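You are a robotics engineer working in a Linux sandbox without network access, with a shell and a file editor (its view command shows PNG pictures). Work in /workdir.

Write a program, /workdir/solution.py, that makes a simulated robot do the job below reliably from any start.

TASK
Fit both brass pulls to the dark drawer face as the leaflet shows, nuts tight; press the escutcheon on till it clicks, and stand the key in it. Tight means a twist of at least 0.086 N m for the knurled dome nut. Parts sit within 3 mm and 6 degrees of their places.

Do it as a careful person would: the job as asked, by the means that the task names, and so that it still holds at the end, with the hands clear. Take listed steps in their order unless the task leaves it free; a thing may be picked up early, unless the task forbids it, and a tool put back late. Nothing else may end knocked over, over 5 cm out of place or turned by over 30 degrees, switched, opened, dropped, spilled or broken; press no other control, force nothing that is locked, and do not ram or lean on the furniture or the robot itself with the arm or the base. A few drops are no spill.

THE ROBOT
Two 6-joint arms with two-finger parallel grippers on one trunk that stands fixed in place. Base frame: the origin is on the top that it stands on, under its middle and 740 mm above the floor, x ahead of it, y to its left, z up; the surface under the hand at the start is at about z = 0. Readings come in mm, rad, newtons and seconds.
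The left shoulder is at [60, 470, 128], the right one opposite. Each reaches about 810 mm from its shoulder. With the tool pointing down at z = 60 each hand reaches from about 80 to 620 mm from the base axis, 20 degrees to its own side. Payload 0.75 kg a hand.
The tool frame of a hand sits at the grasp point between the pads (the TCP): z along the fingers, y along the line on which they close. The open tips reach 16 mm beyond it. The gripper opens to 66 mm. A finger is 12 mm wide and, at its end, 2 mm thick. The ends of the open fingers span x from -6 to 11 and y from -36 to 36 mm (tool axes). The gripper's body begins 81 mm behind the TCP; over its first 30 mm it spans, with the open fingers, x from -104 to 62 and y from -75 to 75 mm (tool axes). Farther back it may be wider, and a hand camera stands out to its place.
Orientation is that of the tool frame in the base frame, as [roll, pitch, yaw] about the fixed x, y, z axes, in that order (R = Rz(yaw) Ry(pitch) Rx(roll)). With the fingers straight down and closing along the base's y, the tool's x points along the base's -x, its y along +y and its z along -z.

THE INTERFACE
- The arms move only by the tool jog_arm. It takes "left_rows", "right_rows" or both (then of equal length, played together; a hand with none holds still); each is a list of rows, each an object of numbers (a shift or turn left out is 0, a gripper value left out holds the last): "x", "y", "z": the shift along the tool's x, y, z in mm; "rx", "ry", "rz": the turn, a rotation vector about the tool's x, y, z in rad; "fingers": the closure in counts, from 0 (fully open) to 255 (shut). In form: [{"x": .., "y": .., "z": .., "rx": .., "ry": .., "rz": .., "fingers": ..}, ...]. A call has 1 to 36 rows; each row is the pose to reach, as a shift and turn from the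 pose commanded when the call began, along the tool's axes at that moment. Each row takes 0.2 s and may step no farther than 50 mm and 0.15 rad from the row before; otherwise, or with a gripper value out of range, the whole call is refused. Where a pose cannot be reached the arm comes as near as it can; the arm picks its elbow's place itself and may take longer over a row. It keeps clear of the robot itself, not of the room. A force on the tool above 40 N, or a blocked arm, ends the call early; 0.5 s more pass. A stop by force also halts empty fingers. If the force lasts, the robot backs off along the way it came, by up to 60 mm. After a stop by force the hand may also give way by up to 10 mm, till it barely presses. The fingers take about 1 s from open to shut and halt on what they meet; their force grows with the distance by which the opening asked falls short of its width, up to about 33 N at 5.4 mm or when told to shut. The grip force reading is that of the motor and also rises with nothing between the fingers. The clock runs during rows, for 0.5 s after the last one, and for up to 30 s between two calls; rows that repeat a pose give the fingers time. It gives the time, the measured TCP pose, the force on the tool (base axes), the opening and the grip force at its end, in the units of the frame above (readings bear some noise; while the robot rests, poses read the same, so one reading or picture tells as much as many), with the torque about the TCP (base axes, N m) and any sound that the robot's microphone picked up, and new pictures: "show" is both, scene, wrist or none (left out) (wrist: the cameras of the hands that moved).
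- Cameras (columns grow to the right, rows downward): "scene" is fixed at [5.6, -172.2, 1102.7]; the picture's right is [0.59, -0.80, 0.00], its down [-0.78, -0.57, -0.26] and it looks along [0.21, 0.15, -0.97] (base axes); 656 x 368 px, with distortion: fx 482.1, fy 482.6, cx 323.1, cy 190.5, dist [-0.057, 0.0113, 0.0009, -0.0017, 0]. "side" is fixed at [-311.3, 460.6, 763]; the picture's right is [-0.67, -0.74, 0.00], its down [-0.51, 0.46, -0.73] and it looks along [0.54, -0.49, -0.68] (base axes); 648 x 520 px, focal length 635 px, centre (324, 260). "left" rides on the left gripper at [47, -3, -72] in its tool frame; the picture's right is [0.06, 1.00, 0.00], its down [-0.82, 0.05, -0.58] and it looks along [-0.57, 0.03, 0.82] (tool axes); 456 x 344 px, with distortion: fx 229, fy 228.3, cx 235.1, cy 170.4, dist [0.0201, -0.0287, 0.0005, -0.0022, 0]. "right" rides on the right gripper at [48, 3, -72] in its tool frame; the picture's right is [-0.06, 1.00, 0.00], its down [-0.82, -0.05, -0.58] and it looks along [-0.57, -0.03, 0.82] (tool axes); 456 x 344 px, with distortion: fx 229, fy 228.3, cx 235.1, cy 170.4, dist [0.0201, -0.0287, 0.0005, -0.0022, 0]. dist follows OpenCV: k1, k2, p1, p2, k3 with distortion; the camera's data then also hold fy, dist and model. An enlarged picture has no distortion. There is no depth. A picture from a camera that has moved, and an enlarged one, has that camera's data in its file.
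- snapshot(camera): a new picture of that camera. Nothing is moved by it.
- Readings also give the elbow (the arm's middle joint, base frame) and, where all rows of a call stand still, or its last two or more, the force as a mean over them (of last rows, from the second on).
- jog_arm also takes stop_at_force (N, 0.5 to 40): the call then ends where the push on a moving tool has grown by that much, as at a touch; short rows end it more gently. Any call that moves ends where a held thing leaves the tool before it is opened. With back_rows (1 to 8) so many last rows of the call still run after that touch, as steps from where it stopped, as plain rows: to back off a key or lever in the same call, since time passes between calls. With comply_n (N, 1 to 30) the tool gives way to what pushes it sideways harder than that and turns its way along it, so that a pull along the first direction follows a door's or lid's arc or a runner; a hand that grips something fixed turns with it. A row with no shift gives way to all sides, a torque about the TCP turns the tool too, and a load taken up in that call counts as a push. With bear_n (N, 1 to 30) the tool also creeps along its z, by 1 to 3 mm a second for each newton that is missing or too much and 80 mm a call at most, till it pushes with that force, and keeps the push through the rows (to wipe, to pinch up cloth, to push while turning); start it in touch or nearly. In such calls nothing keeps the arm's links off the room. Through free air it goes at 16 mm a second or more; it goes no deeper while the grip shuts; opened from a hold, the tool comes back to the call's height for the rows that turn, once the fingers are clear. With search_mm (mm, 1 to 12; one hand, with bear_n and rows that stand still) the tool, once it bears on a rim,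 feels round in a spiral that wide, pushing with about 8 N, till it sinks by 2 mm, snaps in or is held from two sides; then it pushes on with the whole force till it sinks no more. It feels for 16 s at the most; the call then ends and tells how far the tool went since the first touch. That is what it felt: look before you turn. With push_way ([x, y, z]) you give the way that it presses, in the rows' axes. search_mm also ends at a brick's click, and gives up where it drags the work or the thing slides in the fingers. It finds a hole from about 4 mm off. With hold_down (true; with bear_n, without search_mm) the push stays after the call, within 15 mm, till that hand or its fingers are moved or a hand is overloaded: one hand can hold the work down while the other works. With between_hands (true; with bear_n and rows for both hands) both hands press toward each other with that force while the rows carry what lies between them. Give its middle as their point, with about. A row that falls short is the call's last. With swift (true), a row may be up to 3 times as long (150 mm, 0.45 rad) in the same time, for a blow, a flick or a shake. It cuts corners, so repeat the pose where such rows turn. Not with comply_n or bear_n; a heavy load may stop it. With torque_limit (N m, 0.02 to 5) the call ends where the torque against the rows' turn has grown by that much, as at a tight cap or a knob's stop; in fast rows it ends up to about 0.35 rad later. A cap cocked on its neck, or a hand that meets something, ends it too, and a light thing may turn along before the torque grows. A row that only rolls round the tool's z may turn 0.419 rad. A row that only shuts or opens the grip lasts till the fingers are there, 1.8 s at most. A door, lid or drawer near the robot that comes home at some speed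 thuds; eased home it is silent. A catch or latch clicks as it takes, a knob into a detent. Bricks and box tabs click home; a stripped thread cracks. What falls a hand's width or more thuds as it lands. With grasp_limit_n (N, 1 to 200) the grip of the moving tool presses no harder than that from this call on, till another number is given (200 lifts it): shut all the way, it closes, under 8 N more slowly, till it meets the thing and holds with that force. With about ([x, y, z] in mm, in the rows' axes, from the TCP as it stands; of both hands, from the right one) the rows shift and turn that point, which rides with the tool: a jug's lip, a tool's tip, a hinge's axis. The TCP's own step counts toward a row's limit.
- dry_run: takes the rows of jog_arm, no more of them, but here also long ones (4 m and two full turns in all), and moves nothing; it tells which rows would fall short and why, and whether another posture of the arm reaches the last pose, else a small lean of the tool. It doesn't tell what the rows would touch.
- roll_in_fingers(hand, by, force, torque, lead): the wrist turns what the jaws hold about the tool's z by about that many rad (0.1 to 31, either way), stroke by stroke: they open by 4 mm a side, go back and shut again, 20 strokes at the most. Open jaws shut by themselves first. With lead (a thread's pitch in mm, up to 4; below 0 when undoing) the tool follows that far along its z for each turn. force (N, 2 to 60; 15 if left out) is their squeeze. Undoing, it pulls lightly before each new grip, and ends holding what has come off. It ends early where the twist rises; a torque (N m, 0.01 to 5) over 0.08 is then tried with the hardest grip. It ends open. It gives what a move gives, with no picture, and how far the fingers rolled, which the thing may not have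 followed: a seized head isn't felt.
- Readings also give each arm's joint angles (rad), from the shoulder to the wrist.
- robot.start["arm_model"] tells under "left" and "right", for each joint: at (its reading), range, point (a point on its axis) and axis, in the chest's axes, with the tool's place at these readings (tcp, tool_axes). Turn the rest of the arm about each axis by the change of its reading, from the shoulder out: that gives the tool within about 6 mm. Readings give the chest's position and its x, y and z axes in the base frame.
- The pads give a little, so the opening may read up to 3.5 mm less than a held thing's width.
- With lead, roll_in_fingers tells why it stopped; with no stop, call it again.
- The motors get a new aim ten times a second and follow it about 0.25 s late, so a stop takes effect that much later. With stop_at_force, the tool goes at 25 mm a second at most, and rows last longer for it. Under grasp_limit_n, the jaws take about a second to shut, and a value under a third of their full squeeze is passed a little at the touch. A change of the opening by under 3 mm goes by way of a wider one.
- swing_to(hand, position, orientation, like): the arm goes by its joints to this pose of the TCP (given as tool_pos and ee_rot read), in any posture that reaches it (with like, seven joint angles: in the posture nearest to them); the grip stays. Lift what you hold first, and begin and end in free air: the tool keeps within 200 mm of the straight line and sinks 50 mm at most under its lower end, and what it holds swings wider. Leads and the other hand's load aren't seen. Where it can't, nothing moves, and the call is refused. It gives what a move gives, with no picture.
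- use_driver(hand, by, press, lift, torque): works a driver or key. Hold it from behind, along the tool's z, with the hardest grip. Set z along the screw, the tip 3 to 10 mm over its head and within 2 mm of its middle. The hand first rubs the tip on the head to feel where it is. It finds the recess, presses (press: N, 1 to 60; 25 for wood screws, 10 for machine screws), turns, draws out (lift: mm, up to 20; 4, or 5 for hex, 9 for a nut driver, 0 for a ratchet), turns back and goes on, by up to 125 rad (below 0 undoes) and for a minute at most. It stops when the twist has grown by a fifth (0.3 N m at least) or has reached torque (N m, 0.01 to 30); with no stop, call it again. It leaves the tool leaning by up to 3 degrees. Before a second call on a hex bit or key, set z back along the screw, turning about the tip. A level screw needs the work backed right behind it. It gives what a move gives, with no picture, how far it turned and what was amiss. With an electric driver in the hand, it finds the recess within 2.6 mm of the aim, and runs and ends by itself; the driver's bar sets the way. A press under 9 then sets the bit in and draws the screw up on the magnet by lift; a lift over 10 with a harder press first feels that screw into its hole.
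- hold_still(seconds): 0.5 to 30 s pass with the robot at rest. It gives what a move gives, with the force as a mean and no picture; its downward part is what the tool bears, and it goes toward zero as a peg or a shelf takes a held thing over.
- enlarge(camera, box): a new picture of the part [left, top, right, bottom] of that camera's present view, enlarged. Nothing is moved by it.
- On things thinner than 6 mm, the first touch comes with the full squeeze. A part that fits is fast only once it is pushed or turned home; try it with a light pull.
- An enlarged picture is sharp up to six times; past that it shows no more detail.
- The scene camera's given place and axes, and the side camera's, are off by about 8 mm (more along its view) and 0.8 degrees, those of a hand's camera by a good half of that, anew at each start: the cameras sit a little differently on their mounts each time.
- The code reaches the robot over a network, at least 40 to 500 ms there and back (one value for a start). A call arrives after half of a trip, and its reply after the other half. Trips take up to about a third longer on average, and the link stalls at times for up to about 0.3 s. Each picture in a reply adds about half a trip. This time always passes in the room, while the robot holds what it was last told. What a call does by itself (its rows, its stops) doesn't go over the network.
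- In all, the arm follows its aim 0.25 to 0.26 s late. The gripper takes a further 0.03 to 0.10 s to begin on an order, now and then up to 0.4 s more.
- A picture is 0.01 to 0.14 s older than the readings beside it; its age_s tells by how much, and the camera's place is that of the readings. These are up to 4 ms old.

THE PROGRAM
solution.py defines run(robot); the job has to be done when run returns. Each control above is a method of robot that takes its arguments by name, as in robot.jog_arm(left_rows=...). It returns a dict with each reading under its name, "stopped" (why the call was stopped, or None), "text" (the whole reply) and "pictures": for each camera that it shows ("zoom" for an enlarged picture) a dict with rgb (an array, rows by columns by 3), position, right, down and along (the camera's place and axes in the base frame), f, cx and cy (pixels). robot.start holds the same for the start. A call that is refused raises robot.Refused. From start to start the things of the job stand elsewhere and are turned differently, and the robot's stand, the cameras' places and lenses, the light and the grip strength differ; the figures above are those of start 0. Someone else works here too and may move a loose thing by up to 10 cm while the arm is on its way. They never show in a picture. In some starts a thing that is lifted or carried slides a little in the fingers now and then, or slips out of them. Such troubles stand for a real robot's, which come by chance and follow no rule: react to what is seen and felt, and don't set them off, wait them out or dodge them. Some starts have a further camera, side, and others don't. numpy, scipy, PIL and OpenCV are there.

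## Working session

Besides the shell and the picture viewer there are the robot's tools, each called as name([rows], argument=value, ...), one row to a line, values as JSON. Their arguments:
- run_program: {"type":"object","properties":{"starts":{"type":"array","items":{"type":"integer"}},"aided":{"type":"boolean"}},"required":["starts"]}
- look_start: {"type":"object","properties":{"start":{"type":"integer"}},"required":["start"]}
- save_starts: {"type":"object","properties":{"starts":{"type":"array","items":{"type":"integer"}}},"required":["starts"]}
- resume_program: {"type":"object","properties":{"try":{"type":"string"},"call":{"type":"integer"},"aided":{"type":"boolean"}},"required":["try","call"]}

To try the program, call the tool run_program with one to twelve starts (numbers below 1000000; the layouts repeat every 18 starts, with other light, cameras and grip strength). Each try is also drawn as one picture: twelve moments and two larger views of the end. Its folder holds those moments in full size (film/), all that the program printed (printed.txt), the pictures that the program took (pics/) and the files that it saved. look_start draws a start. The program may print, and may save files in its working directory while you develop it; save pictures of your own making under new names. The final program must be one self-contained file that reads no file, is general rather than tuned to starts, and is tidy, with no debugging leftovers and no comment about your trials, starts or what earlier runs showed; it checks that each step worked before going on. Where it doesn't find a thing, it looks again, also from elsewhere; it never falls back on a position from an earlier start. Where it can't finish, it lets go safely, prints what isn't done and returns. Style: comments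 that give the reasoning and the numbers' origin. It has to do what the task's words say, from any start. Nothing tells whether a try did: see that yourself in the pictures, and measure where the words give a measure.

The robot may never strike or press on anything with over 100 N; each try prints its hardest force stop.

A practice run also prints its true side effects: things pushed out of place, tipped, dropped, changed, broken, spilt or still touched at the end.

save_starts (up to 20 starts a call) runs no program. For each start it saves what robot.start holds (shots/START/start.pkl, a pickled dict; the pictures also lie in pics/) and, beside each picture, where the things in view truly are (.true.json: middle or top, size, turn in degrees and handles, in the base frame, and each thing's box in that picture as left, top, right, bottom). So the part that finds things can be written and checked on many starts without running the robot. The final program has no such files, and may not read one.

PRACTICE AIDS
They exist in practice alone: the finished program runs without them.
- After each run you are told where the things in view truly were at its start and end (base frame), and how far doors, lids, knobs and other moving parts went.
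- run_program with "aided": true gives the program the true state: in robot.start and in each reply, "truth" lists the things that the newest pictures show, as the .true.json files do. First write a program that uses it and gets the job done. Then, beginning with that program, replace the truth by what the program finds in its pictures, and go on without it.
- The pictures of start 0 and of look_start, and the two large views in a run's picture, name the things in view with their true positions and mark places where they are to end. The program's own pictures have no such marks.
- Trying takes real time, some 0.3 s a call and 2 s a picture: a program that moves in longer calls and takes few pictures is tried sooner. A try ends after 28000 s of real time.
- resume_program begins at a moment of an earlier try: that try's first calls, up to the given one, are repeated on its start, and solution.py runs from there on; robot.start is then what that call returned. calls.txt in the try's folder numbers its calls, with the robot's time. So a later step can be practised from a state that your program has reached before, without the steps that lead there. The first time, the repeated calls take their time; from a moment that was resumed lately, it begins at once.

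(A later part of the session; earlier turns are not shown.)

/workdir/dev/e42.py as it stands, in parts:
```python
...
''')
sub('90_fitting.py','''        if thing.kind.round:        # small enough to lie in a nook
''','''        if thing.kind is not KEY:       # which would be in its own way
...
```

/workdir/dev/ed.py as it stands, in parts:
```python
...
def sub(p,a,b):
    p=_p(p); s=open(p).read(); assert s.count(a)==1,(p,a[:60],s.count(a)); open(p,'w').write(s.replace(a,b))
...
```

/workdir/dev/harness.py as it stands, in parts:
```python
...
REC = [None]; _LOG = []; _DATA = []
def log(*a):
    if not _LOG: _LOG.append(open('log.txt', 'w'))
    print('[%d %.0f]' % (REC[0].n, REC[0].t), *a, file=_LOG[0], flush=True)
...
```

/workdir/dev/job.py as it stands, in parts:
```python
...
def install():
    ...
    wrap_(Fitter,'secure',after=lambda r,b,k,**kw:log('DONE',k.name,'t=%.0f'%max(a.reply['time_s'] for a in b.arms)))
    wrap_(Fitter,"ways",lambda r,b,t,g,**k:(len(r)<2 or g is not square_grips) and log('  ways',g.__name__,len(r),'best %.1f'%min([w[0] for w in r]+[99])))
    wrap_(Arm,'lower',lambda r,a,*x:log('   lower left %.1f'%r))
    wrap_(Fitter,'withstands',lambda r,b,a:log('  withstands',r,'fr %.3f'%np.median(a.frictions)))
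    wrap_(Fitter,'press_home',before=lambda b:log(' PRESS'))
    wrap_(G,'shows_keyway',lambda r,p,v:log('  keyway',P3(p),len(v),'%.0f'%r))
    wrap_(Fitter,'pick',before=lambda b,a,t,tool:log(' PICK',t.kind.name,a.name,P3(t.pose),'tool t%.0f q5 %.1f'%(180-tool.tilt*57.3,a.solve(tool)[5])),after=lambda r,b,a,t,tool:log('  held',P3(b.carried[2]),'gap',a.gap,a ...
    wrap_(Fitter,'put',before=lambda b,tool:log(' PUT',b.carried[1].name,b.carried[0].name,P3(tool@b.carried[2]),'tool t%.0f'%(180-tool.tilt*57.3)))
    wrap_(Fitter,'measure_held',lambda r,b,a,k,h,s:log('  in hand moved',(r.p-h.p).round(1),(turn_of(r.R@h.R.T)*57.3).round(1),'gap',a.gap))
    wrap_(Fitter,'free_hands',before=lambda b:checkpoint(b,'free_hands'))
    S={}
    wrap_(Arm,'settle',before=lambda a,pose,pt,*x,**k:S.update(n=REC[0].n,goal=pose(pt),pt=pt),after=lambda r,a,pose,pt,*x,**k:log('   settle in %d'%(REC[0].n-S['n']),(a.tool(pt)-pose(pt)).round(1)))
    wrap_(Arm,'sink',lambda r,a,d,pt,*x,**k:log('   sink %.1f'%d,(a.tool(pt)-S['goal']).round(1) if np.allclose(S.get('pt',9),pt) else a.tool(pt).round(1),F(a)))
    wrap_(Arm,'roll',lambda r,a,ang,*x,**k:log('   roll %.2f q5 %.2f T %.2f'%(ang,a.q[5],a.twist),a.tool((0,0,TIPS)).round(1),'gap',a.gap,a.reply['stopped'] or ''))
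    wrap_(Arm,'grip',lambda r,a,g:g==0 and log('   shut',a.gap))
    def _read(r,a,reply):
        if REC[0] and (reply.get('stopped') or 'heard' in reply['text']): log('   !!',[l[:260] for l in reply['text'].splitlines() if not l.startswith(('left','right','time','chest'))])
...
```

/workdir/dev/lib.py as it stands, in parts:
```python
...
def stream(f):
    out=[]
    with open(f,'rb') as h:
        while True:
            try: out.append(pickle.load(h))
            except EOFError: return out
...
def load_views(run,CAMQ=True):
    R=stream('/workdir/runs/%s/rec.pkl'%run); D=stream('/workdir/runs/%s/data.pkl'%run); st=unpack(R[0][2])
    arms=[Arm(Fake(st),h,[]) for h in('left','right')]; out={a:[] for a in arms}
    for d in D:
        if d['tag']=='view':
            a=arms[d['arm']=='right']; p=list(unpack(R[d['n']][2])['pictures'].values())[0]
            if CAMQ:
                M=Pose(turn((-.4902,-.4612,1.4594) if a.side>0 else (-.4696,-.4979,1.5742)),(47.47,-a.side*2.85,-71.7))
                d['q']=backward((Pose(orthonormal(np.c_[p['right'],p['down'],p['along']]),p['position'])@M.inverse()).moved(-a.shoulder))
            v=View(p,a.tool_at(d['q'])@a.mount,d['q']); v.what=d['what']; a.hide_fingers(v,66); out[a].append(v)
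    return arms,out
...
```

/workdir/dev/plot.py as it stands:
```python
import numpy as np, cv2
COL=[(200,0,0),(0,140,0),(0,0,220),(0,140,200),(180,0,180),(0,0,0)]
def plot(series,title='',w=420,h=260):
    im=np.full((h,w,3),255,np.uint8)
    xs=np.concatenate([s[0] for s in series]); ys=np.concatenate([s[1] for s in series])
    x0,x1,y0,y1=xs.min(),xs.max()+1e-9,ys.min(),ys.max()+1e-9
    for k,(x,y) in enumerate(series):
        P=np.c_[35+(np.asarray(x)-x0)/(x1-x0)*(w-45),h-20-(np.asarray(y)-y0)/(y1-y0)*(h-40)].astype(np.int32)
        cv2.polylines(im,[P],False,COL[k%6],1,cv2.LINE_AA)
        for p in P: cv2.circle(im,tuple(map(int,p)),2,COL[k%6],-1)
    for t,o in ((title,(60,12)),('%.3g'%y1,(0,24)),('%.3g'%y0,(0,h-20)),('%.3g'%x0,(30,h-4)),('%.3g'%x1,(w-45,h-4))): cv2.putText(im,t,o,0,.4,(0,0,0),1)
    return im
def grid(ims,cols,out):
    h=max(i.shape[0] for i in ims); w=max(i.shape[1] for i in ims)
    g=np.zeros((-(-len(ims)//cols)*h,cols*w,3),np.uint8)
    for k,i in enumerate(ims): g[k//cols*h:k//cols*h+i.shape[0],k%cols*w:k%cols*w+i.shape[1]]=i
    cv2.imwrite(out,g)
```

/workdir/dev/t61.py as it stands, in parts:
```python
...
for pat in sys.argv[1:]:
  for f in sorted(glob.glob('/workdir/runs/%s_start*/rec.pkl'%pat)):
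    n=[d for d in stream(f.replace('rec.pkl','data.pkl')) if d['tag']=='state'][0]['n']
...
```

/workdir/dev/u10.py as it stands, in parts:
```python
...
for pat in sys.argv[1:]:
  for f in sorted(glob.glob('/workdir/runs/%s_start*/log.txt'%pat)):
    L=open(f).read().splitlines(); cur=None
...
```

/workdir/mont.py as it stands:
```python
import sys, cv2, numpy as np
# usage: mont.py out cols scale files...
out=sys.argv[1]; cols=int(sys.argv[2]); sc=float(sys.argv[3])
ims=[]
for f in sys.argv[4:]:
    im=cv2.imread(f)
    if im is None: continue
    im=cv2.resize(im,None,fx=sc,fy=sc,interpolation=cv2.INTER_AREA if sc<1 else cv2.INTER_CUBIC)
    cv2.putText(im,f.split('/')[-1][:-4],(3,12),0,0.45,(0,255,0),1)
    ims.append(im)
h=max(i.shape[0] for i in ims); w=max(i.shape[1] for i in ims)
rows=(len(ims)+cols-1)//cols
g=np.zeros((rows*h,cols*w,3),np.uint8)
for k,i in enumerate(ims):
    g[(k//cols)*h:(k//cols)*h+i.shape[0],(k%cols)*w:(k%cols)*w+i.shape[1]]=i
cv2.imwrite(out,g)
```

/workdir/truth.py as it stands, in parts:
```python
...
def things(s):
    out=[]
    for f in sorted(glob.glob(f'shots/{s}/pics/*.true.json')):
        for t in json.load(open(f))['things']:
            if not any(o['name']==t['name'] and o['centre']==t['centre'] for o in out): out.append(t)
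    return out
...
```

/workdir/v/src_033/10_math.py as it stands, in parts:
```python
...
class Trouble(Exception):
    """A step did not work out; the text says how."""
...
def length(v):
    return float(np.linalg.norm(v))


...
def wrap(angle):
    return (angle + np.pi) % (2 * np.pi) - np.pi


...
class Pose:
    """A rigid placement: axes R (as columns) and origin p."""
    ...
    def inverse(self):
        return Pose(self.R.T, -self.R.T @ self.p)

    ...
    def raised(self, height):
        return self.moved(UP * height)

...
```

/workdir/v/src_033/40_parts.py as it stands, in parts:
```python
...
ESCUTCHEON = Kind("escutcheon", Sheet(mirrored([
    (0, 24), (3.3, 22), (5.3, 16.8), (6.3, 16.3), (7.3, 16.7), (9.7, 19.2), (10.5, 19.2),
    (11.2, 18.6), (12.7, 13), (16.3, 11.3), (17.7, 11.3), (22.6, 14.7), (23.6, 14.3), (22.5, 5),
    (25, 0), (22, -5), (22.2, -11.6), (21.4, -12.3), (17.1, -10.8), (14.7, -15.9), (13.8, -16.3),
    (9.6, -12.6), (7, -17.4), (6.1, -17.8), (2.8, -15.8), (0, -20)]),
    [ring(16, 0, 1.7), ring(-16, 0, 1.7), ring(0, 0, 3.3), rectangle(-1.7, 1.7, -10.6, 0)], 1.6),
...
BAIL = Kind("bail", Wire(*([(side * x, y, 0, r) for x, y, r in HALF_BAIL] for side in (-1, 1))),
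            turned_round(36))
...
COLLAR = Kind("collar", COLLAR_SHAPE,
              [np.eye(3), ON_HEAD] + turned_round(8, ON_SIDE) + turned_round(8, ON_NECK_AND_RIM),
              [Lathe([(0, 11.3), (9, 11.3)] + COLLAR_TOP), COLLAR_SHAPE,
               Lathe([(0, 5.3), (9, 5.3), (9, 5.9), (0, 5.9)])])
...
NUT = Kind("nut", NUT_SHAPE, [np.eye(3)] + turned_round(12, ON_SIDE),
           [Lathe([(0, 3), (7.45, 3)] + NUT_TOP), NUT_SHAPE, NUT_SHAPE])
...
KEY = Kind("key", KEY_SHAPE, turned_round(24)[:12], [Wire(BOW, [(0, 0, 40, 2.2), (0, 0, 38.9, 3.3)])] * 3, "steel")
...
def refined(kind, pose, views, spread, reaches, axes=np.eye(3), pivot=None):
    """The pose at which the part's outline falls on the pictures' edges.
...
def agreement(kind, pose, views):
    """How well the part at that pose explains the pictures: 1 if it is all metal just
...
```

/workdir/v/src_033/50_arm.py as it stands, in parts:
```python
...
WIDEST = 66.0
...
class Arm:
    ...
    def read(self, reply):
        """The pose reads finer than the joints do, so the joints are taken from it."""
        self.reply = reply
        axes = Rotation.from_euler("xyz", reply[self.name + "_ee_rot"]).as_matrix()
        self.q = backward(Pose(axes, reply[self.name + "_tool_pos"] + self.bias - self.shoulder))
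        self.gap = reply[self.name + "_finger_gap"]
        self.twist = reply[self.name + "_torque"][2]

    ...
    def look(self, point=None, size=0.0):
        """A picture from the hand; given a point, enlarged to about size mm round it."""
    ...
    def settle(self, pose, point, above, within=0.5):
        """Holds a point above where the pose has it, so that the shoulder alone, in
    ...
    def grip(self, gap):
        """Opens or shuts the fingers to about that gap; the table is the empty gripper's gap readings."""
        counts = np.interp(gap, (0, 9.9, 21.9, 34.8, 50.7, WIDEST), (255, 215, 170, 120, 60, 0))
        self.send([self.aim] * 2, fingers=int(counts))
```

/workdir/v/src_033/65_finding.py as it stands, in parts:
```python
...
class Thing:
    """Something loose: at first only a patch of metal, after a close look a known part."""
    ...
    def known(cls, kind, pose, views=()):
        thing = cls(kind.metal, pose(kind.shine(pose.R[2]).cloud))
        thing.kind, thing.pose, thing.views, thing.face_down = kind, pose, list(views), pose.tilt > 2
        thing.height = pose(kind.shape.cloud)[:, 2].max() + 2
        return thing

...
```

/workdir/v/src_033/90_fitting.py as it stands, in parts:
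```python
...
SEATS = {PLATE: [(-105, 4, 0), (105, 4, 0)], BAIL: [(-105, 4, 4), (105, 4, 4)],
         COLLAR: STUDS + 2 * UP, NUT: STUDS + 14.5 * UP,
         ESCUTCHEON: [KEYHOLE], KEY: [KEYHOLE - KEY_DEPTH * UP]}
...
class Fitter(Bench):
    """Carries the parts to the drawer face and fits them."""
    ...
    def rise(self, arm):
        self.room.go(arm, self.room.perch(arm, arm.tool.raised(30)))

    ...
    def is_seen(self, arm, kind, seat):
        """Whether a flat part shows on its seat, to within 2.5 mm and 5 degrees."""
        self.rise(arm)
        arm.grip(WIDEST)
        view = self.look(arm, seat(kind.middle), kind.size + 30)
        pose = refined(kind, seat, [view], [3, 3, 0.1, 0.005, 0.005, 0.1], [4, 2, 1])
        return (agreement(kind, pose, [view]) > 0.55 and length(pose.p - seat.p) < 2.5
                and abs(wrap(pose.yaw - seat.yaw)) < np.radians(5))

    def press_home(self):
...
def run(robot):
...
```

View /workdir/v/o.png

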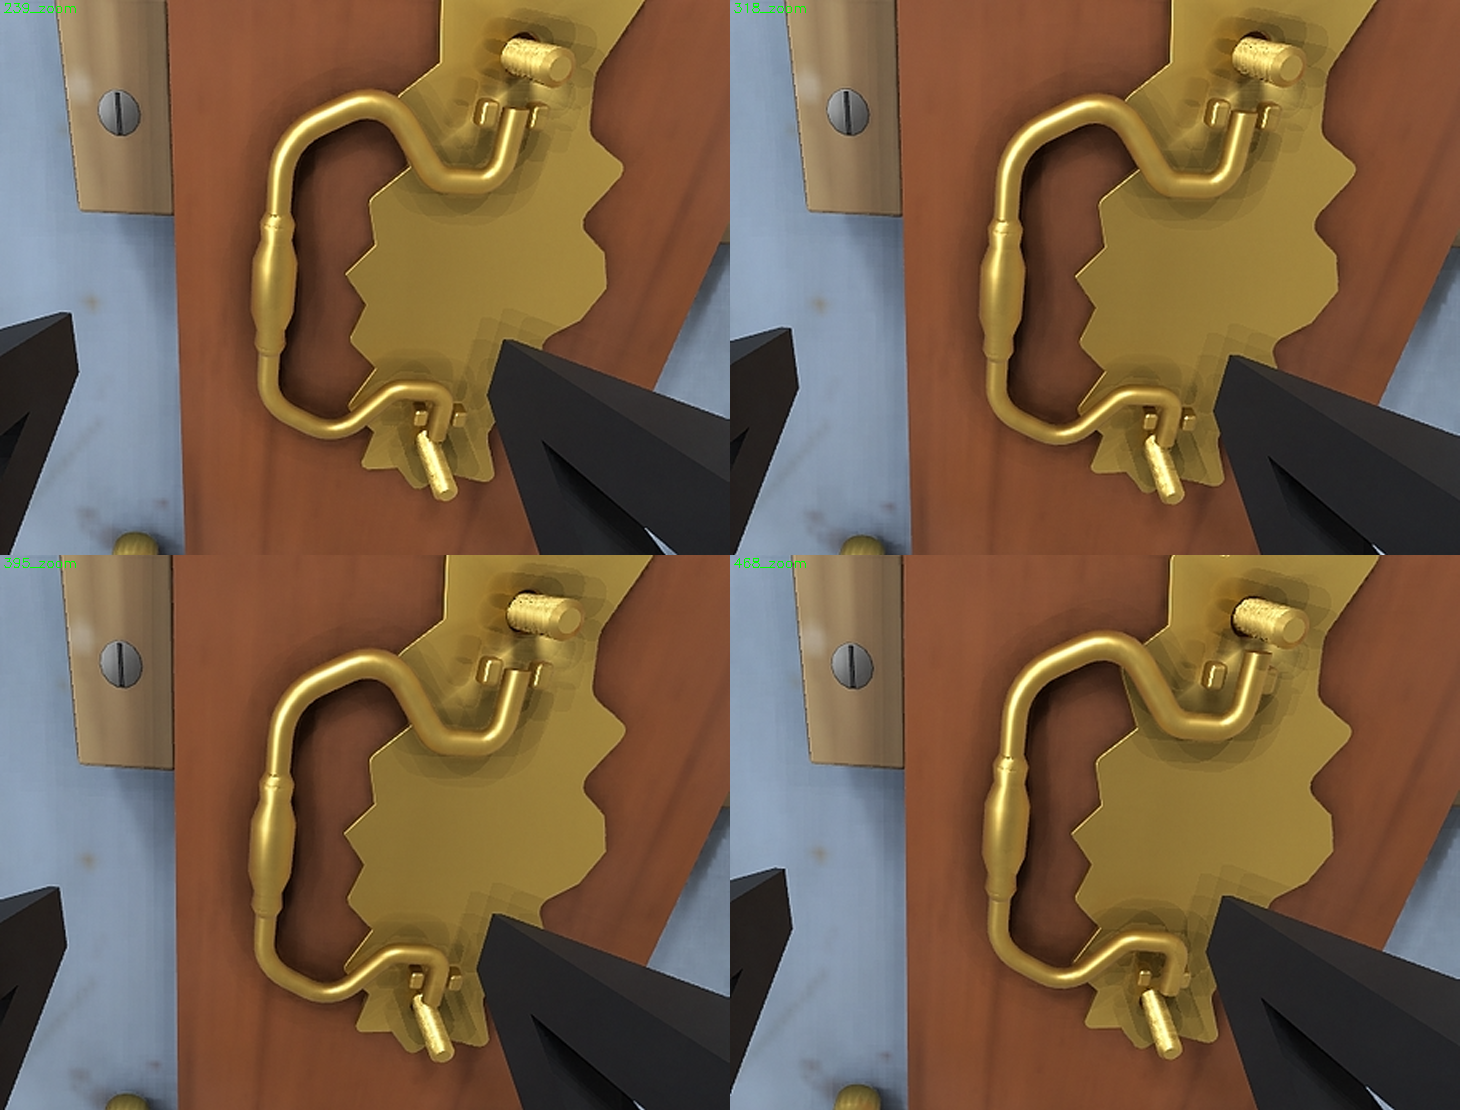

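```bash
cd /workdir; cat > dev/w3.py <<'E'
from lib import *
import re
for pat in ('02[89]','032'):
  A=[]
  for d in sorted(glob.glob('runs/%s_start*'%pat)):
    D=stream(d+'/data.pkl'); st=[x for x in D if x['tag']=='state'][0]; face=Pose(*st['face']); out=[]; V={x['n']:x for x in D if x['tag']=='view'}
    L=open(d+'/log.txt').read().splitlines()
    for x in D:
        if x['tag']=='fit' and x['who']=='is_seen' and x['kind']=='bail':
            p=face.inverse()@Pose(x['R'],x['p']); v=V[x['views'][0]]; side=1 if v['arm']=='left' else -1
            dx=p.p[0]-105*np.sign(p.p[0]); cam=np.sign(face.inverse()(v['cam'][1])[0]-p.p[0]); r=length((x['p']-(60,470*side,0))[:2])
            i=[k for k,l in enumerate(L) if l.startswith('[%d '%x['n']) and 'is_seen' in l][0]
            pre=[l.split(']',1)[1].strip() for l in L[i-8:i] if 'sink' in l or 'settle' in l or 'in hand moved' in l]
            A.append((dx*side,-dx*cam,p.p[1]-4,r))
            if pat=='032': print(d[9:],v['arm'][0],'r%.0f out %.1f awaycam %.1f y %.1f a%.1f s%.2f'%(r,dx*side,-dx*cam,p.p[1]-4,p.yaw*57.3,x['score']),re.sub(r' +',' ',' | '.join(pre))[13:170])
  A=np.array(A); print(pat,len(A),'mean',A.mean(0),'sd',A.std(0))
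E
python dev/w3.py
```

```text
02[89] 46 mean [  0.24   0.3    0.2  450.55] sd [ 1.11  1.1   0.62 66.3 ]
start126 l r530 out 0.5 awaycam 0.5 y 0.2 a-0.4 s0.92  [-1.4 0. 1. ] [ 0.6 -1.1 0.5] gap 6.7 | settle in 3 [ 0.6 -1. 5.4] | sink 12.4 [-0.2 0.1 -3.8] [-1 1 4] | sink 0.2 [-0.2 -0.2 -4. ] [ 3 -7 0]
start126 r r374 out -1.9 awaycam -1.9 y -1.0 a-0.0 s0.96  [ 0.7 -0.4 0.6] [-0.6 -1.6 0.5] gap 6.8 | settle in 3 [0.6 0.3 4.7] | sink 11.7 [-0.5 -1.2 -4.5] [-3 -4 8] | sink -0.5 [-0.9 -1.7 -4. ] [ 0 2 -4]
start127 l r370 out 1.2 awaycam -1.2 y 1.1 a0.2 s0.99  [ 0. -0.2 0.6] [-0.2 -0.7 -0.3] gap 6.7 | settle in 4 [ 1.2 -0.3 3.7] | sink 10.7 [ 0.4 0.4 -3.9] [-2 2 7] | sink 0.1 [ 0.4 0.1 -3.8] [-2 2 1]
start127 l r540 out 1.3 awaycam 1.3 y 0.1 a-0.2 s0.95  [0.1 0.1 0.2] [ 0.2 -0.9 -0.1] gap 7.0 | settle in 2 [ 0.6 -1.1 5.3] | sink 12.3 [ 0.4 -0.7 -3.3] [-4 11 5] | sink 0.1 [ 0. -0.3 -3.1] [-2 4 -1]
start128 l r378 out 1.6 awaycam 1.6 y 0.5 a-0.7 s0.82  [-0.4 0.2 0.5] [ 0.1 -1.2 -0.2] gap 6.9 | settle in 2 [ 0.4 -1.3 4.8] | sink 11.8 [-0.1 -0.2 -3.4] [-3 4 3] | sink 0.4 [-0. -0.3 -3.4] [0 1 2]
start128 l r567 out 2.1 awaycam 2.1 y 0.9 a-0.7 s0.90  [ 0.5 0. -0.5] [-0.1 -0.1 -0.1] gap 7.0 | settle in 5 [-0.2 -0.9 2. ] | sink 9.0 [ 0.1 -1.2 -3.3] [-4 12 3] | sink 0.5 [ 0.3 -1.2 -3.3] [-3 14 0]
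start129 l r451 out 0.6 awaycam 0.6 y 0.8 a-0.3 s0.92  [-0.2 0.3 1.2] [ 1.1 -1.6 0.2] gap 7.0 | settle in 2 [ 0.5 -0.7 1.8] | sink 8.8 [ 1. -0.5 -3.6] [0 1 4] | sink 0.4 [ 1.1 -0.5 -4. ] [0 0 3]
start129 r r452 out 0.2 awaycam 0.2 y -0.5 a-0.4 s0.98  [ 0.4 -0.1 0.1] [-0.4 -0.4 0. ] gap 6.8 | settle in 2 [0.4 1.5 5.6] | sink 12.6 [-0.4 -0.1 -4.6] [-2 -4 5] | sink -0.6 [-0.7 -0.5 -4.3] [ 0 2 -3]
start130 l r439 out 2.2 awaycam 2.2 y 0.2 a-1.6 s0.91  [-0.2 0.2 2. ] [ 1.3 -2.1 0.3] gap 7.2 | settle in 3 [ 0.2 -0.4 3.8] | sink 10.8 [-0.3 0.3 -5.2] [-1 3 4] | sink -1.2 [ 0.1 0.3 -2.2] [ 2 -3 -3]
start130 r r459 out -0.8 awaycam -0.8 y -0.5 a0.1 s0.98  [-0.1 -0.4 0.1] [-0.5 -1.6 0.3] gap 7.2 | settle in 2 [0.4 0.6 6. ] | sink 13.0 [-0.5 -1.2 -4.2] [-2 -4 5] | sink -0.2 [-0.1 -0.6 -1.7] [ 3 7 -1]
start131 l r417 out 1.4 awaycam 1.4 y 0.3 a-0.3 s0.91  0.1 -1.2 5.6] | sink 12.6 [-0. -0.9 -2.5] [-1 4 8] | sink 1.5 [-0. -1.1 -2.3] [-2 4 6]
start131 r r430 out 0.6 awaycam 0.6 y -0.1 a0.6 s0.97  [ 0.8 -0.1 0.5] [-0.2 -0.8 0.6] gap 6.7 | settle in 4 [0.7 1.1 5.2] | sink 12.2 [-0.1 -0.4 -4.5] [-1 -3 5] | sink -0.5 [-0.5 -0.2 -2.8] [ 3 5 -2]
start132 l r402 out -0.7 awaycam 0.7 y 0.5 a-0.2 s0.99  [ 0.1 0.1 -1. ] [ 0.2 -0.4 0.1] gap 7.3 | settle in 4 [ 1. -0.9 5.2] | sink 12.2 [ 0.2 0.5 -3.4] [-2 2 7] | sink 0.3 [ 0.2 0.6 -3.3] [-3 3 1]
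start132 l r582 out -0.1 awaycam 0.1 y 0.5 a-0.0 s0.98  [ 0.6 0. -0.3] [0.2 0.2 0.5] gap 7.4 | settle in 1 [-0.1 -0.2 2.2] | sink 9.2 [ 0.1 0.5 -3.1] [-5 11 3] | sink 0.3 [ 0.2 0.2 -3.1] [ 3 -6 3]
start133 l r533 out 1.2 awaycam 1.2 y 0.7 a-0.5 s0.92  [ 0.4 -0. -1.3] [-0.4 0.1 -0. ] gap 6.7 | settle in 1 [-0. 0.2 2. ] | sink 9.0 [ 0.4 -0.4 -2.2] [-4 9 5] | sink 0.2 [ 0.4 -0.4 -2.2] [-4 8 2]
start133 r r375 out -0.3 awaycam 0.3 y -0.3 a0.2 s0.93  [-0.4 -0. 0.2] [ 0.1 -1. 0.7] gap 6.9 | settle in 2 [0.7 0.5 4.8] | sink 11.8 [-0.8 -1.2 -5.2] [-4 -4 4] | sink -1.2 [-0. -0. -1.5] [ 4 5 -2]
start134 l r444 out 1.5 awaycam 1.5 y -0.1 a-0.4 s0.91  [-0. 0. -0.3] [-0.1 0.6 -0.2] gap 6.9 | settle in 1 [ 0.1 -0.9 3.1] | sink 10.1 [-0.3 0. -3.3] [-3 5 7] | sink -0.2 [ 0.3 -1. -1.3] [ 5 -7 -1]
start134 r r454 out -1.3 awaycam 1.3 y -0.1 a-0.0 s0.91  [-0.6 -0. -1.2] [-0.1 -0.9 0.6] gap 7.0 | settle in 1 [0.2 0.5 3.2] | sink 10.2 [-0.2 -1. -4.3] [-4 -6 3] | sink -0.3 [-0.3 -0.7 -3.9] [ 2 3 -3]
start135 l r380 out 0.8 awaycam -0.8 y 0.0 a0.3 s0.99  [-1. 0. -0.3] [ 0.1 -0.3 -1.1] gap 6.8 | settle in 2 [ 0.9 -0.8 3.2] | sink 10.2 [ 0.5 -0.2 -4.2] [-3 4 5] | sink -0.2 [ 0.5 -0.8 -3.3] [ 1 -3 -4]
start135 l r569 out 2.3 awaycam -2.3 y 0.5 a0.6 s0.98  [-0.1 -0. -0.4] [ 0.3 0.4 -0.3] gap 7.0 | settle in 5 [-0. -0.3 4.6] | sink 11.6 [ 0.1 -0.1 -3.3] [0 2 5] | sink 0.7 [ 0.3 -1.2 -3.2] [-1 0 2]
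start136 l r445 out 1.2 awaycam -1.2 y 1.0 a-0.3 s0.99  [ 0.3 0. -0.5] [0.1 0.2 0.1] gap 7.2 | settle in 1 [ 0.7 -1.2 5.1] | sink 12.1 [ 0.4 -1.2 -3.3] [-3 4 4] | sink -0.2 [ 0.4 -1.3 -3.2] [ 1 -3 -1]
start136 r r455 out -1.0 awaycam -1.0 y 0.0 a0.2 s0.97  [-0.3 -0.1 0.4] [-0.6 -1. 0.4] gap 7.1 | settle in 6 [0.2 0.5 4.5] | sink 11.5 [-0. -1.2 -4.2] [-3 -6 5] | sink -0.4 [-0.1 -1.5 -4.2] [ 0 0 -2]
032 22 mean [  0.58   0.29   0.22 456.54] sd [ 1.17  1.27  0.53 66.55]
```

```bash
cd /workdir; cat > dev/w4.py <<'E'
from lib import *
import re
for kind in ('bail','backplate','escutcheon'):
 for pat in ('02[89]','032'):
  A=[]
  for d in sorted(glob.glob('runs/%s_start*'%pat)):
    D=stream(d+'/data.pkl'); st=[x for x in D if x['tag']=='state'][0]; face=Pose(*st['face']); out=[]; V={x['n']:x for x in D if x['tag']=='view'}
    for x in D:
        if x['tag']=='fit' and x['who']=='is_seen' and x['kind']==kind and x['score']>.55:
            p=face.inverse()@Pose(x['R'],x['p']); v=V[x['views'][0]]; side=1 if v['arm']=='left' else -1
            dx=p.p[0]-105*np.sign(p.p[0])*(kind!='escutcheon'); cam=np.sign(face.inverse()(v['cam'][1])[0]-p.p[0]); r=length((x['p']-(60,470*side,0))[:2])
            A.append((side,cam,dx,p.p[1]-4,r,face.p[1]-round(face.p[1]/50)*50))
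  A=np.array(A)
  for s in (1,-1):
    for c in (1,-1):
      B=A[(A[:,0]==s)&(A[:,1]==c)]
      if len(B): print(kind,pat,'side',s,'cam',c,len(B),'mean dx,dy,r,face',B[:,2:].mean(0),'sd',B[:,2:].std(0))
E
python dev/w4.py
```

```text
bail 02[89] side 1 cam 1 7 mean dx,dy,r,face [  0.47   0.53 462.83   4.11] sd [ 0.69  0.67 67.31  1.45]
bail 02[89] side 1 cam -1 23 mean dx,dy,r,face [  0.86   0.4  450.97   6.19] sd [ 0.97  0.52 76.69  2.13]
bail 02[89] side -1 cam 1 11 mean dx,dy,r,face [  0.66  -0.3  440.37   5.55] sd [ 0.65  0.47 43.43  2.64]
bail 02[89] side -1 cam -1 5 mean dx,dy,r,face [  0.97  -0.09 453.83   5.89] sd [ 0.66  0.45 49.42  1.47]
bail 032 side 1 cam 1 6 mean dx,dy,r,face [  0.8    0.61 457.73   3.77] sd [ 0.99  0.37 86.27  1.74]
bail 032 side 1 cam -1 9 mean dx,dy,r,face [  1.39   0.41 477.61   4.38] sd [ 0.57  0.33 61.92  3.39]
bail 032 side -1 cam 1 5 mean dx,dy,r,face [  0.58  -0.44 433.99   6.07] sd [ 0.91  0.36 31.8   3.68]
bail 032 side -1 cam -1 2 mean dx,dy,r,face [  0.77  -0.21 414.52   4.66] sd [ 0.51  0.09 39.56  1.7 ]
backplate 02[89] side 1 cam 1 3 mean dx,dy,r,face [ -0.46   0.27 504.     5.21] sd [ 0.18  0.34 63.39  1.74]
backplate 02[89] side 1 cam -1 25 mean dx,dy,r,face [  0.05  -0.06 437.49   5.76] sd [ 0.43  0.34 67.87  2.28]
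backplate 02[89] side -1 cam 1 12 mean dx,dy,r,face [  0.45  -0.27 447.02   5.46] sd [ 0.3   0.39 38.74  2.68]
backplate 02[89] side -1 cam -1 4 mean dx,dy,r,face [  0.03   0.16 433.81   5.97] sd [ 0.45  0.29 56.56  0.68]
backplate 032 side 1 cam 1 1 mean dx,dy,r,face [  0.25   0.17 564.51   1.2 ] sd [0. 0. 0. 0.]
backplate 032 side 1 cam -1 12 mean dx,dy,r,face [  0.11  -0.12 442.89   4.57] sd [ 0.43  0.51 58.47  2.97]
backplate 032 side -1 cam 1 8 mean dx,dy,r,face [  0.43  -0.33 438.37   4.92] sd [ 0.2   0.31 40.09  3.34]
backplate 032 side -1 cam -1 1 mean dx,dy,r,face [  0.42   0.05 454.87   6.37] sd [0. 0. 0. 0.]
escutcheon 02[89] side 1 cam 1 1 mean dx,dy,r,face [ -0.36   7.9  420.26   6.52] sd [0. 0. 0. 0.]
escutcheon 02[89] side 1 cam -1 8 mean dx,dy,r,face [  0.65   7.93 462.85   6.02] sd [ 0.31  0.13 25.97  1.46]
escutcheon 02[89] side -1 cam 1 11 mean dx,dy,r,face [ -0.49   7.85 514.59   6.02] sd [ 0.5   0.26 37.72  2.37]
escutcheon 02[89] side -1 cam -1 2 mean dx,dy,r,face [  1.35   7.49 553.42   1.76] sd [ 0.37  0.19 11.72  0.99]
escutcheon 032 side 1 cam -1 3 mean dx,dy,r,face [  0.57   7.74 473.99   3.33] sd [ 0.28  0.14 15.94  1.22]
escutcheon 032 side -1 cam 1 6 mean dx,dy,r,face [ -0.5    7.81 516.14   6.44] sd [ 0.28  0.1  39.84  2.92]
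escutcheon 032 side -1 cam -1 2 mean dx,dy,r,face [  1.05   7.64 553.53   1.11] sd [0.28 0.12 9.69 0.09]
```

```bash
cd /workdir; python - <<'E'
import glob,re,subprocess
fs=[]
for s in (139,142,147):
    d='runs/033_start%d'%s
    z=sorted((int(f.split('/')[-1].split('_')[0]),f) for f in glob.glob(d+'/pics/*.png') if 'scene' not in f and 'side' not in f)
    # a survey: a long run of wide pictures; the zoom before it
    for i,(n,f) in enumerate(z):
        if n>130 and 'zoom' in f and all('zoom' not in g for _,g in z[i+1:i+9]) and i+9<len(z): print(s,n); fs.append(f)
subprocess.run(['python','mont.py','v/o.png','3','1.05']+fs)
E
```

```text
139 392
142 253
142 395
142 461
142 631
147 345
```

View /workdir/v/o.png

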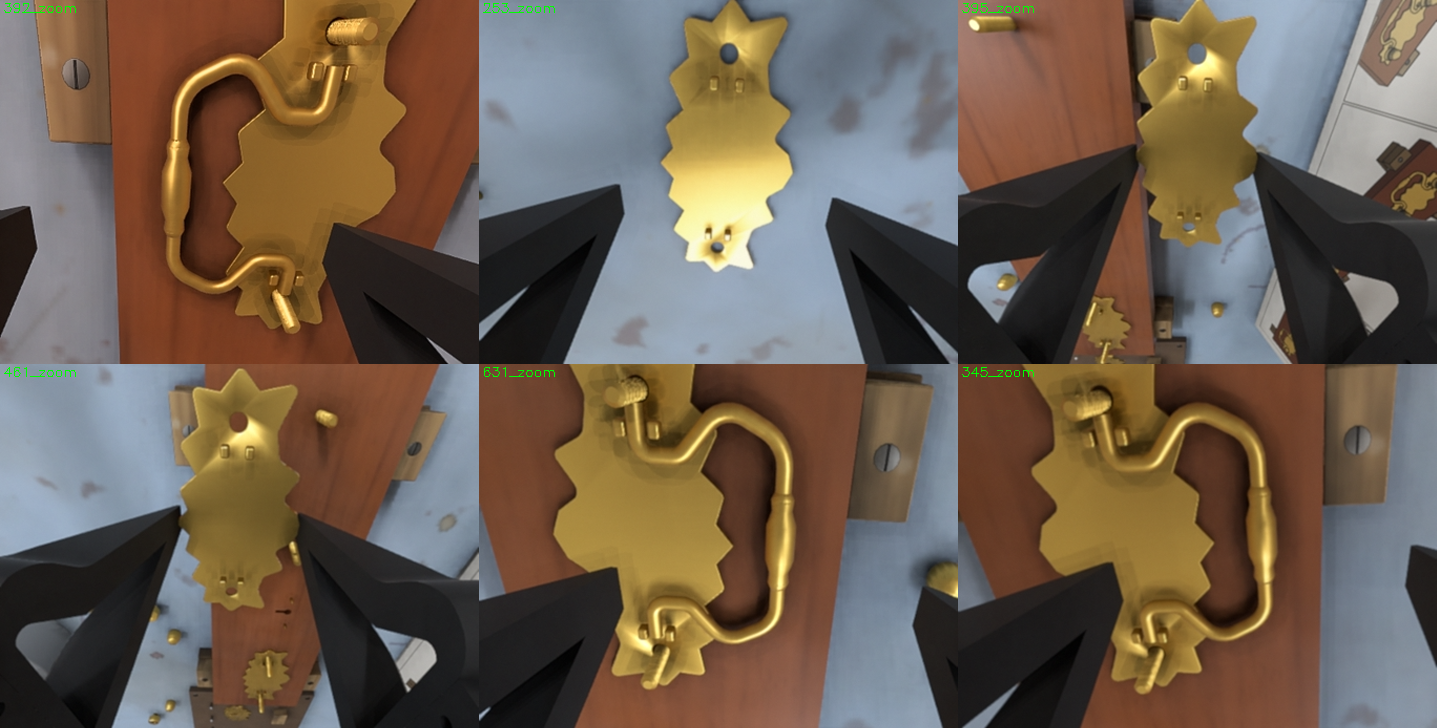

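```bash
cd /workdir; python - <<'E'
import sys; sys.path.insert(0,'dev')
from ed import *
sub('90_fitting.py','''        """Whether a flat part shows on its seat, to within 2.5 mm and 5 degrees."""''',
'''        """Whether a flat part shows on its seat. If it shows over 2.5 mm or 5 degrees off, it is loose again."""''')
sub('90_fitting.py','''        return (agreement(kind, pose, [view]) > 0.55 and length(pose.p - seat.p) < 2.5
                and abs(wrap(pose.yaw - seat.yaw)) < np.radians(5))
''','''        shows = agreement(kind, pose, [view]) > 0.55
        if shows and (length(pose.p - seat.p) > 2.5 or abs(wrap(pose.yaw - seat.yaw)) > np.radians(5)):
            self.begun = None
            self.things.append(Thing.known(kind, pose, [view]))
            raise Trouble(f"the {kind.name} lies beside its seat")
        return shows
''')
E
cat > dev/bails.py <<'E'
VAR={'v':0,'n':0}
def _tr(kind):
    return [(t['centre'],t['yaw'],t['tilt']) for t in (REC[0].last.get('truth') or {}).get('things',[]) if 'bail' in t['name'] and t['centre'][2]>35] if isinstance(REC[0].last.get('truth'),dict) else [(t['centre'],t['yaw'],t['tilt']) for t in (REC[0].last.get('truth') or []) if 'bail' in t['name'] and t['centre'][2]>35]
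def is_seen(self, arm, kind, seat):
    self.rise(arm); arm.grip(WIDEST)
    view = self.look(arm, seat(kind.middle), kind.size + 30)
    pose = refined(kind, seat, [view], [3, 3, 0.1, 0.005, 0.005, 0.1], [4, 2, 1])
    sc=agreement(kind, pose, [view])
    if kind is BAIL:
        d=seat.inverse()(pose.p); tr=min(_tr(kind) or [([0,0,0],0,0)],key=lambda t:abs(t[0][1]-seat.p[1]))
        log('SEAT',arm.name,VAR['v'],'%.2f %.2f %.1f %.2f'%(d[0],d[1],wrap(pose.yaw-seat.yaw)*57.3,sc),*tr[0],tr[1],tr[2])
        VAR['n']+=1; VAR['v']=(VAR['v']+1)%3
        if VAR['n']%6 and sc>.55:
            self.begun=None; self.things.append(Thing.known(kind, pose, [view])); raise Trouble('again')
    return sc>.55
Fitter.is_seen=is_seen
_goes=Fitter.goes_on
def goes_on(self,arm,kind,held,entry):
    if kind is BAIL and VAR['v']>0:
        if VAR['v']==2: arm.settle(entry.raised(-4),held.p,8)
        return True
    return _goes(self,arm,kind,held,entry)
Fitter.goes_on=goes_on
for k in (COLLAR,NUT,ESCUTCHEON,KEY): SEATS.pop(k)
Fitter.has_clicked=lambda s:True
MOST=60
import builtins; print=lambda *a:None
E
python dev/build.py dev/job.py dev/bails.py
```

```text
2794 lines
```

run_program(starts=[146,139,142,147,115,128,135,130,133,134], aided=true)

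```text
start 146: the program crashed; ended at 183 s after 101 calls; force stops 0; side effects: none; picture: runs/034_start146/film.png
truly, at the start (base frame, mm): brass backplate middle [233.0, 416.0, 22.0], turned -80.0 degrees; brass bail middle [125.0, 94.0, 3.0], turned 9.0 degrees; brass backplate middle [307.0, 435.0, 22.0], turned -90.0 degrees; brass bail middle [347.0, 310.0, 12.0], turned 52.0 degrees; brass pivot collar middle [419.0, -211.0, 6.0], turned 101.0 degrees; brass pivot collar middle [335.0, -129.0, 6.0], turned 9.0 degrees; brass pivot collar middle [75.0, -294.0, 6.0], turned -102.0 degrees; brass pivot collar middle [130.0, -46.0, 6.0], turned -76.0 degrees; steel drawer key middle [313.0, -306.0, 41.0], turned -90.0 degrees; knurled dome nut middle [126.0, -175.0, 7.0], turned 151.0 degrees; knurled dome nut middle [248.0, -196.0, 16.0], turned -83.0 degrees; knurled dome nut middle [335.0, -389.0, 7.0], turned -23.0 degrees; knurled dome nut middle [193.0, 45.0, 7.0], turned 168.0 degrees; brass escutcheon middle [311.0, -214.0, 20.0], turned -87.0 degrees; brasses leaflet middle [473.0, 32.0, 133.0], turned -86.0 degrees
truly, at the end (base frame, mm): brass backplate middle [233.0, 416.0, 22.0], turned -80.0 degrees; brass bail middle [125.0, 94.0, 3.0], turned 9.0 degrees; brass backplate middle [307.0, 435.0, 22.0], turned -90.0 degrees; brass bail middle [347.0, 310.0, 12.0], turned 52.0 degrees; brass pivot collar middle [419.0, -211.0, 6.0], turned 101.0 degrees; brass pivot collar middle [335.0, -129.0, 6.0], turned 9.0 degrees; brass pivot collar middle [75.0, -294.0, 6.0], turned -102.0 degrees; brass pivot collar middle [130.0, -46.0, 6.0], turned -76.0 degrees; steel drawer key middle [313.0, -306.0, 41.0], turned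 -90.0 degrees; knurled dome nut middle [126.0, -175.0, 7.0], turned 151.0 degrees; knurled dome nut middle [248.0, -196.0, 16.0], turned -83.0 degrees; knurled dome nut middle [335.0, -389.0, 7.0], turned -23.0 degrees; knurled dome nut middle [193.0, 45.0, 7.0], turned 168.0 degrees; brass escutcheon middle [311.0, -214.0, 20.0], turned -87.0 degrees; magnifying glass middle [580.0, -410.0, 9.0], turned -115.0 degrees; work gloves middle [548.0, 499.0, 13.0], turned -70.0 degrees
Traceback (most recent call last):
  File "solution.py", line 2757, in run
    _run(robot)
    ~~~~^^^^^^^
  File "solution.py", line 2617, in run
    stage()
    ~~~~~^^
  File "solution.py", line 2598, in work
    self.persist(self.prepare, lambda: self.seats, 3)
    ~~~~~~~~~~~~^^^^^^^^^^^^^^^^^^^^^^^^^^^^^^^^^^^^^
  File "solution.py", line 2587, in persist
    step()
    ~~~~^^
  File "solution.py", line 2508, in prepare
    self.learn()
    ~~~~~~~~~~^^
  File "solution.py", line 2698, in g
    r=f(*a,**k)
  File "solution.py", line 2017, in learn
    self.take_stock(everything)
    ~~~~~~~~~~~~~~~^^^^^^^^^^^^
  File "solution.py", line 2698, in g
    r=f(*a,**k)
  File "solution.py", line 2053, in take_stock
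    self.examine(thing)
    ~~~~~~~~~~~~^^^^^^^
  File "solution.py", line 2085, in examine
    seen = min(self.sighted(wide, thing, 130), default=None,      # it may have been moved by 10 cm
               ~~~~~~~~~~~~^^^^^^^^^^^^^^^^^^
  File "solution.py", line 2699, in g
    if after: after(r,*a,**k)
              ~~~~~^^^^^^^^^^
  File "solution.py", line 2715, in <lambda>
    wrap_(Bench,'sighted',lambda r,b,v,t,w:(r or w==130) and log(' sighted' if w==130 else ' REST',t.place.round(),'%.0f'%t.size,'->',*['%d,%d/%d'%(*x.place[:2],x.size) for x in r]))
                                                             ~~~^^^^^^^^^^^^^^^^^^^^^^^^^^^^^^^^^^^^^^^^^^^^^^^^^^^^^^^^^^^^^^^^^^^^^^^^^^^^^^^^^^^^^^^^^^^^^^^^^^^^^^^^^^^^^^^^^^^^^
  File "solution.py", line 2651, in log
    print('[%d %.0f]' % (REC[0].n, REC[0].t), *a, file=_LOG[0], flush=True)
    ~~~~~^^^^^^^^^^^^^^^^^^^^^^^^^^^^^^^^^^^^^^^^^^^^^^^^^^^^^^^^^^^^^^^^^^
TypeError: <lambda>() got an unexpected keyword argument 'file'

During handling of the above exception, another exception occurred:

Traceback (most recent call last):
  File "solution.py", line 2758, in run
    except Exception: log(traceback.format_exc()); print(traceback.format_exc()[-120:])
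                      ~~~^^^^^^^^^^^^^^^^^^^^^^^^
  File "solution.py", line 2651, in log
    print('[%d %.0f]' % (REC[0].n, REC[0].t), *a, file=_LOG[0], flush=True)
    ~~~~~^^^^^^^^^^^^^^^^^^^^^^^^^^^^^^^^^^^^^^^^^^^^^^^^^^^^^^^^^^^^^^^^^^
TypeError: <lambda>() got an unexpected keyword argument 'file'

start 139: the program crashed; ended at 145 s after 101 calls; force stops 0; side effects: none; picture: runs/034_start139/film.png
truly, at the start (base frame, mm): brass backplate middle [286.0, 371.0, 21.0], turned -92.0 degrees; brass bail middle [370.0, 244.0, 12.0], turned 131.0 degrees; brass backplate middle [379.0, 371.0, 19.0], turned -89.0 degrees; brass bail middle [198.0, 389.0, 3.0], turned -90.0 degrees; brass pivot collar middle [427.0, -16.0, 6.0], turned -89.0 degrees; brass pivot collar middle [432.0, -64.0, 6.0], turned 130.0 degrees; brass pivot collar middle [212.0, -221.0, 8.0], turned 90.0 degrees; brass pivot collar middle [137.0, -180.0, 6.0], turned 55.0 degrees; steel drawer key middle [363.0, -356.0, 41.0], turned -90.0 degrees; knurled dome nut middle [189.0, -280.0, 7.0], turned -83.0 degrees; knurled dome nut middle [274.0, -380.0, 16.0], turned 0.0 degrees; knurled dome nut middle [101.0, -334.0, 7.0], turned -173.0 degrees; knurled dome nut middle [228.0, -37.0, 7.0], turned 68.0 degrees; brass escutcheon middle [304.0, -319.0, 10.0], turned -82.0 degrees; brasses leaflet middle [583.0, -89.0, 133.0], turned -85.0 degrees
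truly, at the end (base frame, mm): brass backplate middle [286.0, 371.0, 21.0], turned -92.0 degrees; brass bail middle [370.0, 244.0, 12.0], turned 131.0 degrees; brass backplate middle [379.0, 371.0, 19.0], turned -89.0 degrees; brass bail middle [198.0, 389.0, 3.0], turned -90.0 degrees; brass pivot collar middle [427.0, -16.0, 6.0], turned -89.0 degrees; brass pivot collar middle [432.0, -64.0, 6.0], turned 130.0 degrees; brass pivot collar middle [212.0, -221.0, 8.0], turned 90.0 degrees; brass pivot collar middle [137.0, -180.0, 6.0], turned 55.0 degrees; steel drawer key middle [363.0, -356.0, 41.0], turned -90.0 degrees; knurled dome nut middle [189.0, -280.0, 7.0], turned -83.0 degrees; knurled dome nut middle [274.0, -380.0, 16.0], turned 0.0 degrees; knurled dome nut middle [101.0, -334.0, 7.0], turned -173.0 degrees; knurled dome nut middle [228.0, -37.0, 7.0], turned 68.0 degrees; brass escutcheon middle [304.0, -319.0, 10.0], turned -82.0 degrees; magnifying glass middle [630.0, -460.0, 9.0], turned -115.0 degrees; work gloves middle [598.0, 449.0, 13.0], turned -70.0 degrees
Traceback (most recent call last):
  File "solution.py", line 2757, in run
    _run(robot)
    ~~~~^^^^^^^
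  File "solution.py", line 2617, in run
    stage()
    ~~~~~^^
  File "solution.py", line 2598, in work
    self.persist(self.prepare, lambda: self.seats, 3)
    ~~~~~~~~~~~~^^^^^^^^^^^^^^^^^^^^^^^^^^^^^^^^^^^^^
  File "solution.py", line 2587, in persist
    step()
    ~~~~^^
  File "solution.py", line 2508, in prepare
    self.learn()
    ~~~~~~~~~~^^
  File "solution.py", line 2698, in g
    r=f(*a,**k)
  File "solution.py", line 2017, in learn
    self.take_stock(everything)
    ~~~~~~~~~~~~~~~^^^^^^^^^^^^
  File "solution.py", line 2698, in g
    r=f(*a,**k)
  File "solution.py", line 2053, in take_stock
    self.examine(thing)
    ~~~~~~~~~~~~^^^^^^^
  File "solution.py", line 2085, in examine
    seen = min(self.sighted(wide, thing, 130), default=None,      # it may have been moved by 10 cm
               ~~~~~~~~~~~~^^^^^^^^^^^^^^^^^^
  File "solution.py", line 2699, in g
    if after: after(r,*a,**k)
              ~~~~~^^^^^^^^^^
  File "solution.py", line 2715, in <lambda>
    wrap_(Bench,'sighted',lambda r,b,v,t,w:(r or w==130) and log(' sighted' if w==130 else ' REST',t.place.round(),'%.0f'%t.size,'->',*['%d,%d/%d'%(*x.place[:2],x.size) for x in r]))
                                                             ~~~^^^^^^^^^^^^^^^^^^^^^^^^^^^^^^^^^^^^^^^^^^^^^^^^^^^^^^^^^^^^^^^^^^^^^^^^^^^^^^^^^^^^^^^^^^^^^^^^^^^^^^^^^^^^^^^^^^^^^
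  File "solution.py", line 2651, in log
    print('[%d %.0f]' % (REC[0].n, REC[0].t), *a, file=_LOG[0], flush=True)
    ~~~~~^^^^^^^^^^^^^^^^^^^^^^^^^^^^^^^^^^^^^^^^^^^^^^^^^^^^^^^^^^^^^^^^^^
TypeError: <lambda>() got an unexpected keyword argument 'file'

During handling of the above exception, another exception occurred:

Traceback (most recent call last):
  File "solution.py", line 2758, in run
    except Exception: log(traceback.format_exc()); print(traceback.format_exc()[-120:])
                      ~~~^^^^^^^^^^^^^^^^^^^^^^^^
  File "solution.py", line 2651, in log
    print('[%d %.0f]' % (REC[0].n, REC[0].t), *a, file=_LOG[0], flush=True)
    ~~~~~^^^^^^^^^^^^^^^^^^^^^^^^^^^^^^^^^^^^^^^^^^^^^^^^^^^^^^^^^^^^^^^^^^
TypeError: <lambda>() got an unexpected keyword argument 'file'

start 142: the program crashed; ended at 151 s after 101 calls; force stops 0; side effects: none; picture: runs/034_start142/film.png
truly, at the start (base frame, mm): brass backplate middle [222.0, 485.0, 22.0], turned -90.0 degrees; brass bail middle [353.0, 346.0, 16.0], turned -155.0 degrees; brass backplate middle [321.0, 482.0, 21.0], turned -97.0 degrees; brass bail middle [137.0, 310.0, 3.0], turned 100.0 degrees; brass pivot collar middle [313.0, -377.0, 6.0], turned -100.0 degrees; brass pivot collar middle [148.0, 58.0, 6.0], turned 179.0 degrees; brass pivot collar middle [271.0, -331.0, 6.0], turned 68.0 degrees; brass pivot collar middle [112.0, -205.0, 6.0], turned -139.0 degrees; steel drawer key middle [313.0, -256.0, 41.0], turned -90.0 degrees; knurled dome nut middle [93.0, 64.0, 7.0], turned 149.0 degrees; knurled dome nut middle [167.0, 16.0, 7.0], turned 44.0 degrees; knurled dome nut middle [143.0, -158.0, 7.0], turned -7.0 degrees; knurled dome nut middle [389.0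, -27.0, 7.0], turned 69.0 degrees; brass escutcheon middle [247.0, -168.0, 10.0], turned -75.0 degrees; magnifying glass middle [580.0, -360.0, 9.0], turned -115.0 degrees; brasses leaflet middle [532.0, 151.0, 133.0], turned -89.0 degrees
truly, at the end (base frame, mm): brass backplate middle [222.0, 485.0, 22.0], turned -90.0 degrees; brass bail middle [353.0, 346.0, 16.0], turned -155.0 degrees; brass backplate middle [321.0, 482.0, 21.0], turned -97.0 degrees; brass bail middle [137.0, 310.0, 3.0], turned 100.0 degrees; brass pivot collar middle [313.0, -377.0, 6.0], turned -100.0 degrees; brass pivot collar middle [148.0, 58.0, 6.0], turned 179.0 degrees; brass pivot collar middle [271.0, -331.0, 6.0], turned 68.0 degrees; brass pivot collar middle [112.0, -205.0, 6.0], turned -139.0 degrees; steel drawer key middle [313.0, -256.0, 41.0], turned -90.0 degrees; knurled dome nut middle [93.0, 64.0, 7.0], turned 149.0 degrees; knurled dome nut middle [167.0, 16.0, 7.0], turned 44.0 degrees; knurled dome nut middle [143.0, -158.0, 7.0], turned -7.0 degrees; knurled dome nut middle [389.0, -27.0, 7.0], turned 69.0 degrees; brass escutcheon middle [247.0, -168.0, 10.0], turned -75.0 degrees; magnifying glass middle [580.0, -360.0, 9.0], turned -115.0 degrees; work gloves middle [548.0, 549.0, 13.0], turned -70.0 degrees
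Traceback (most recent call last):
  File "solution.py", line 2757, in run
    _run(robot)
    ~~~~^^^^^^^
  File "solution.py", line 2617, in run
    stage()
    ~~~~~^^
  File "solution.py", line 2598, in work
    self.persist(self.prepare, lambda: self.seats, 3)
    ~~~~~~~~~~~~^^^^^^^^^^^^^^^^^^^^^^^^^^^^^^^^^^^^^
  File "solution.py", line 2587, in persist
    step()
    ~~~~^^
  File "solution.py", line 2508, in prepare
    self.learn()
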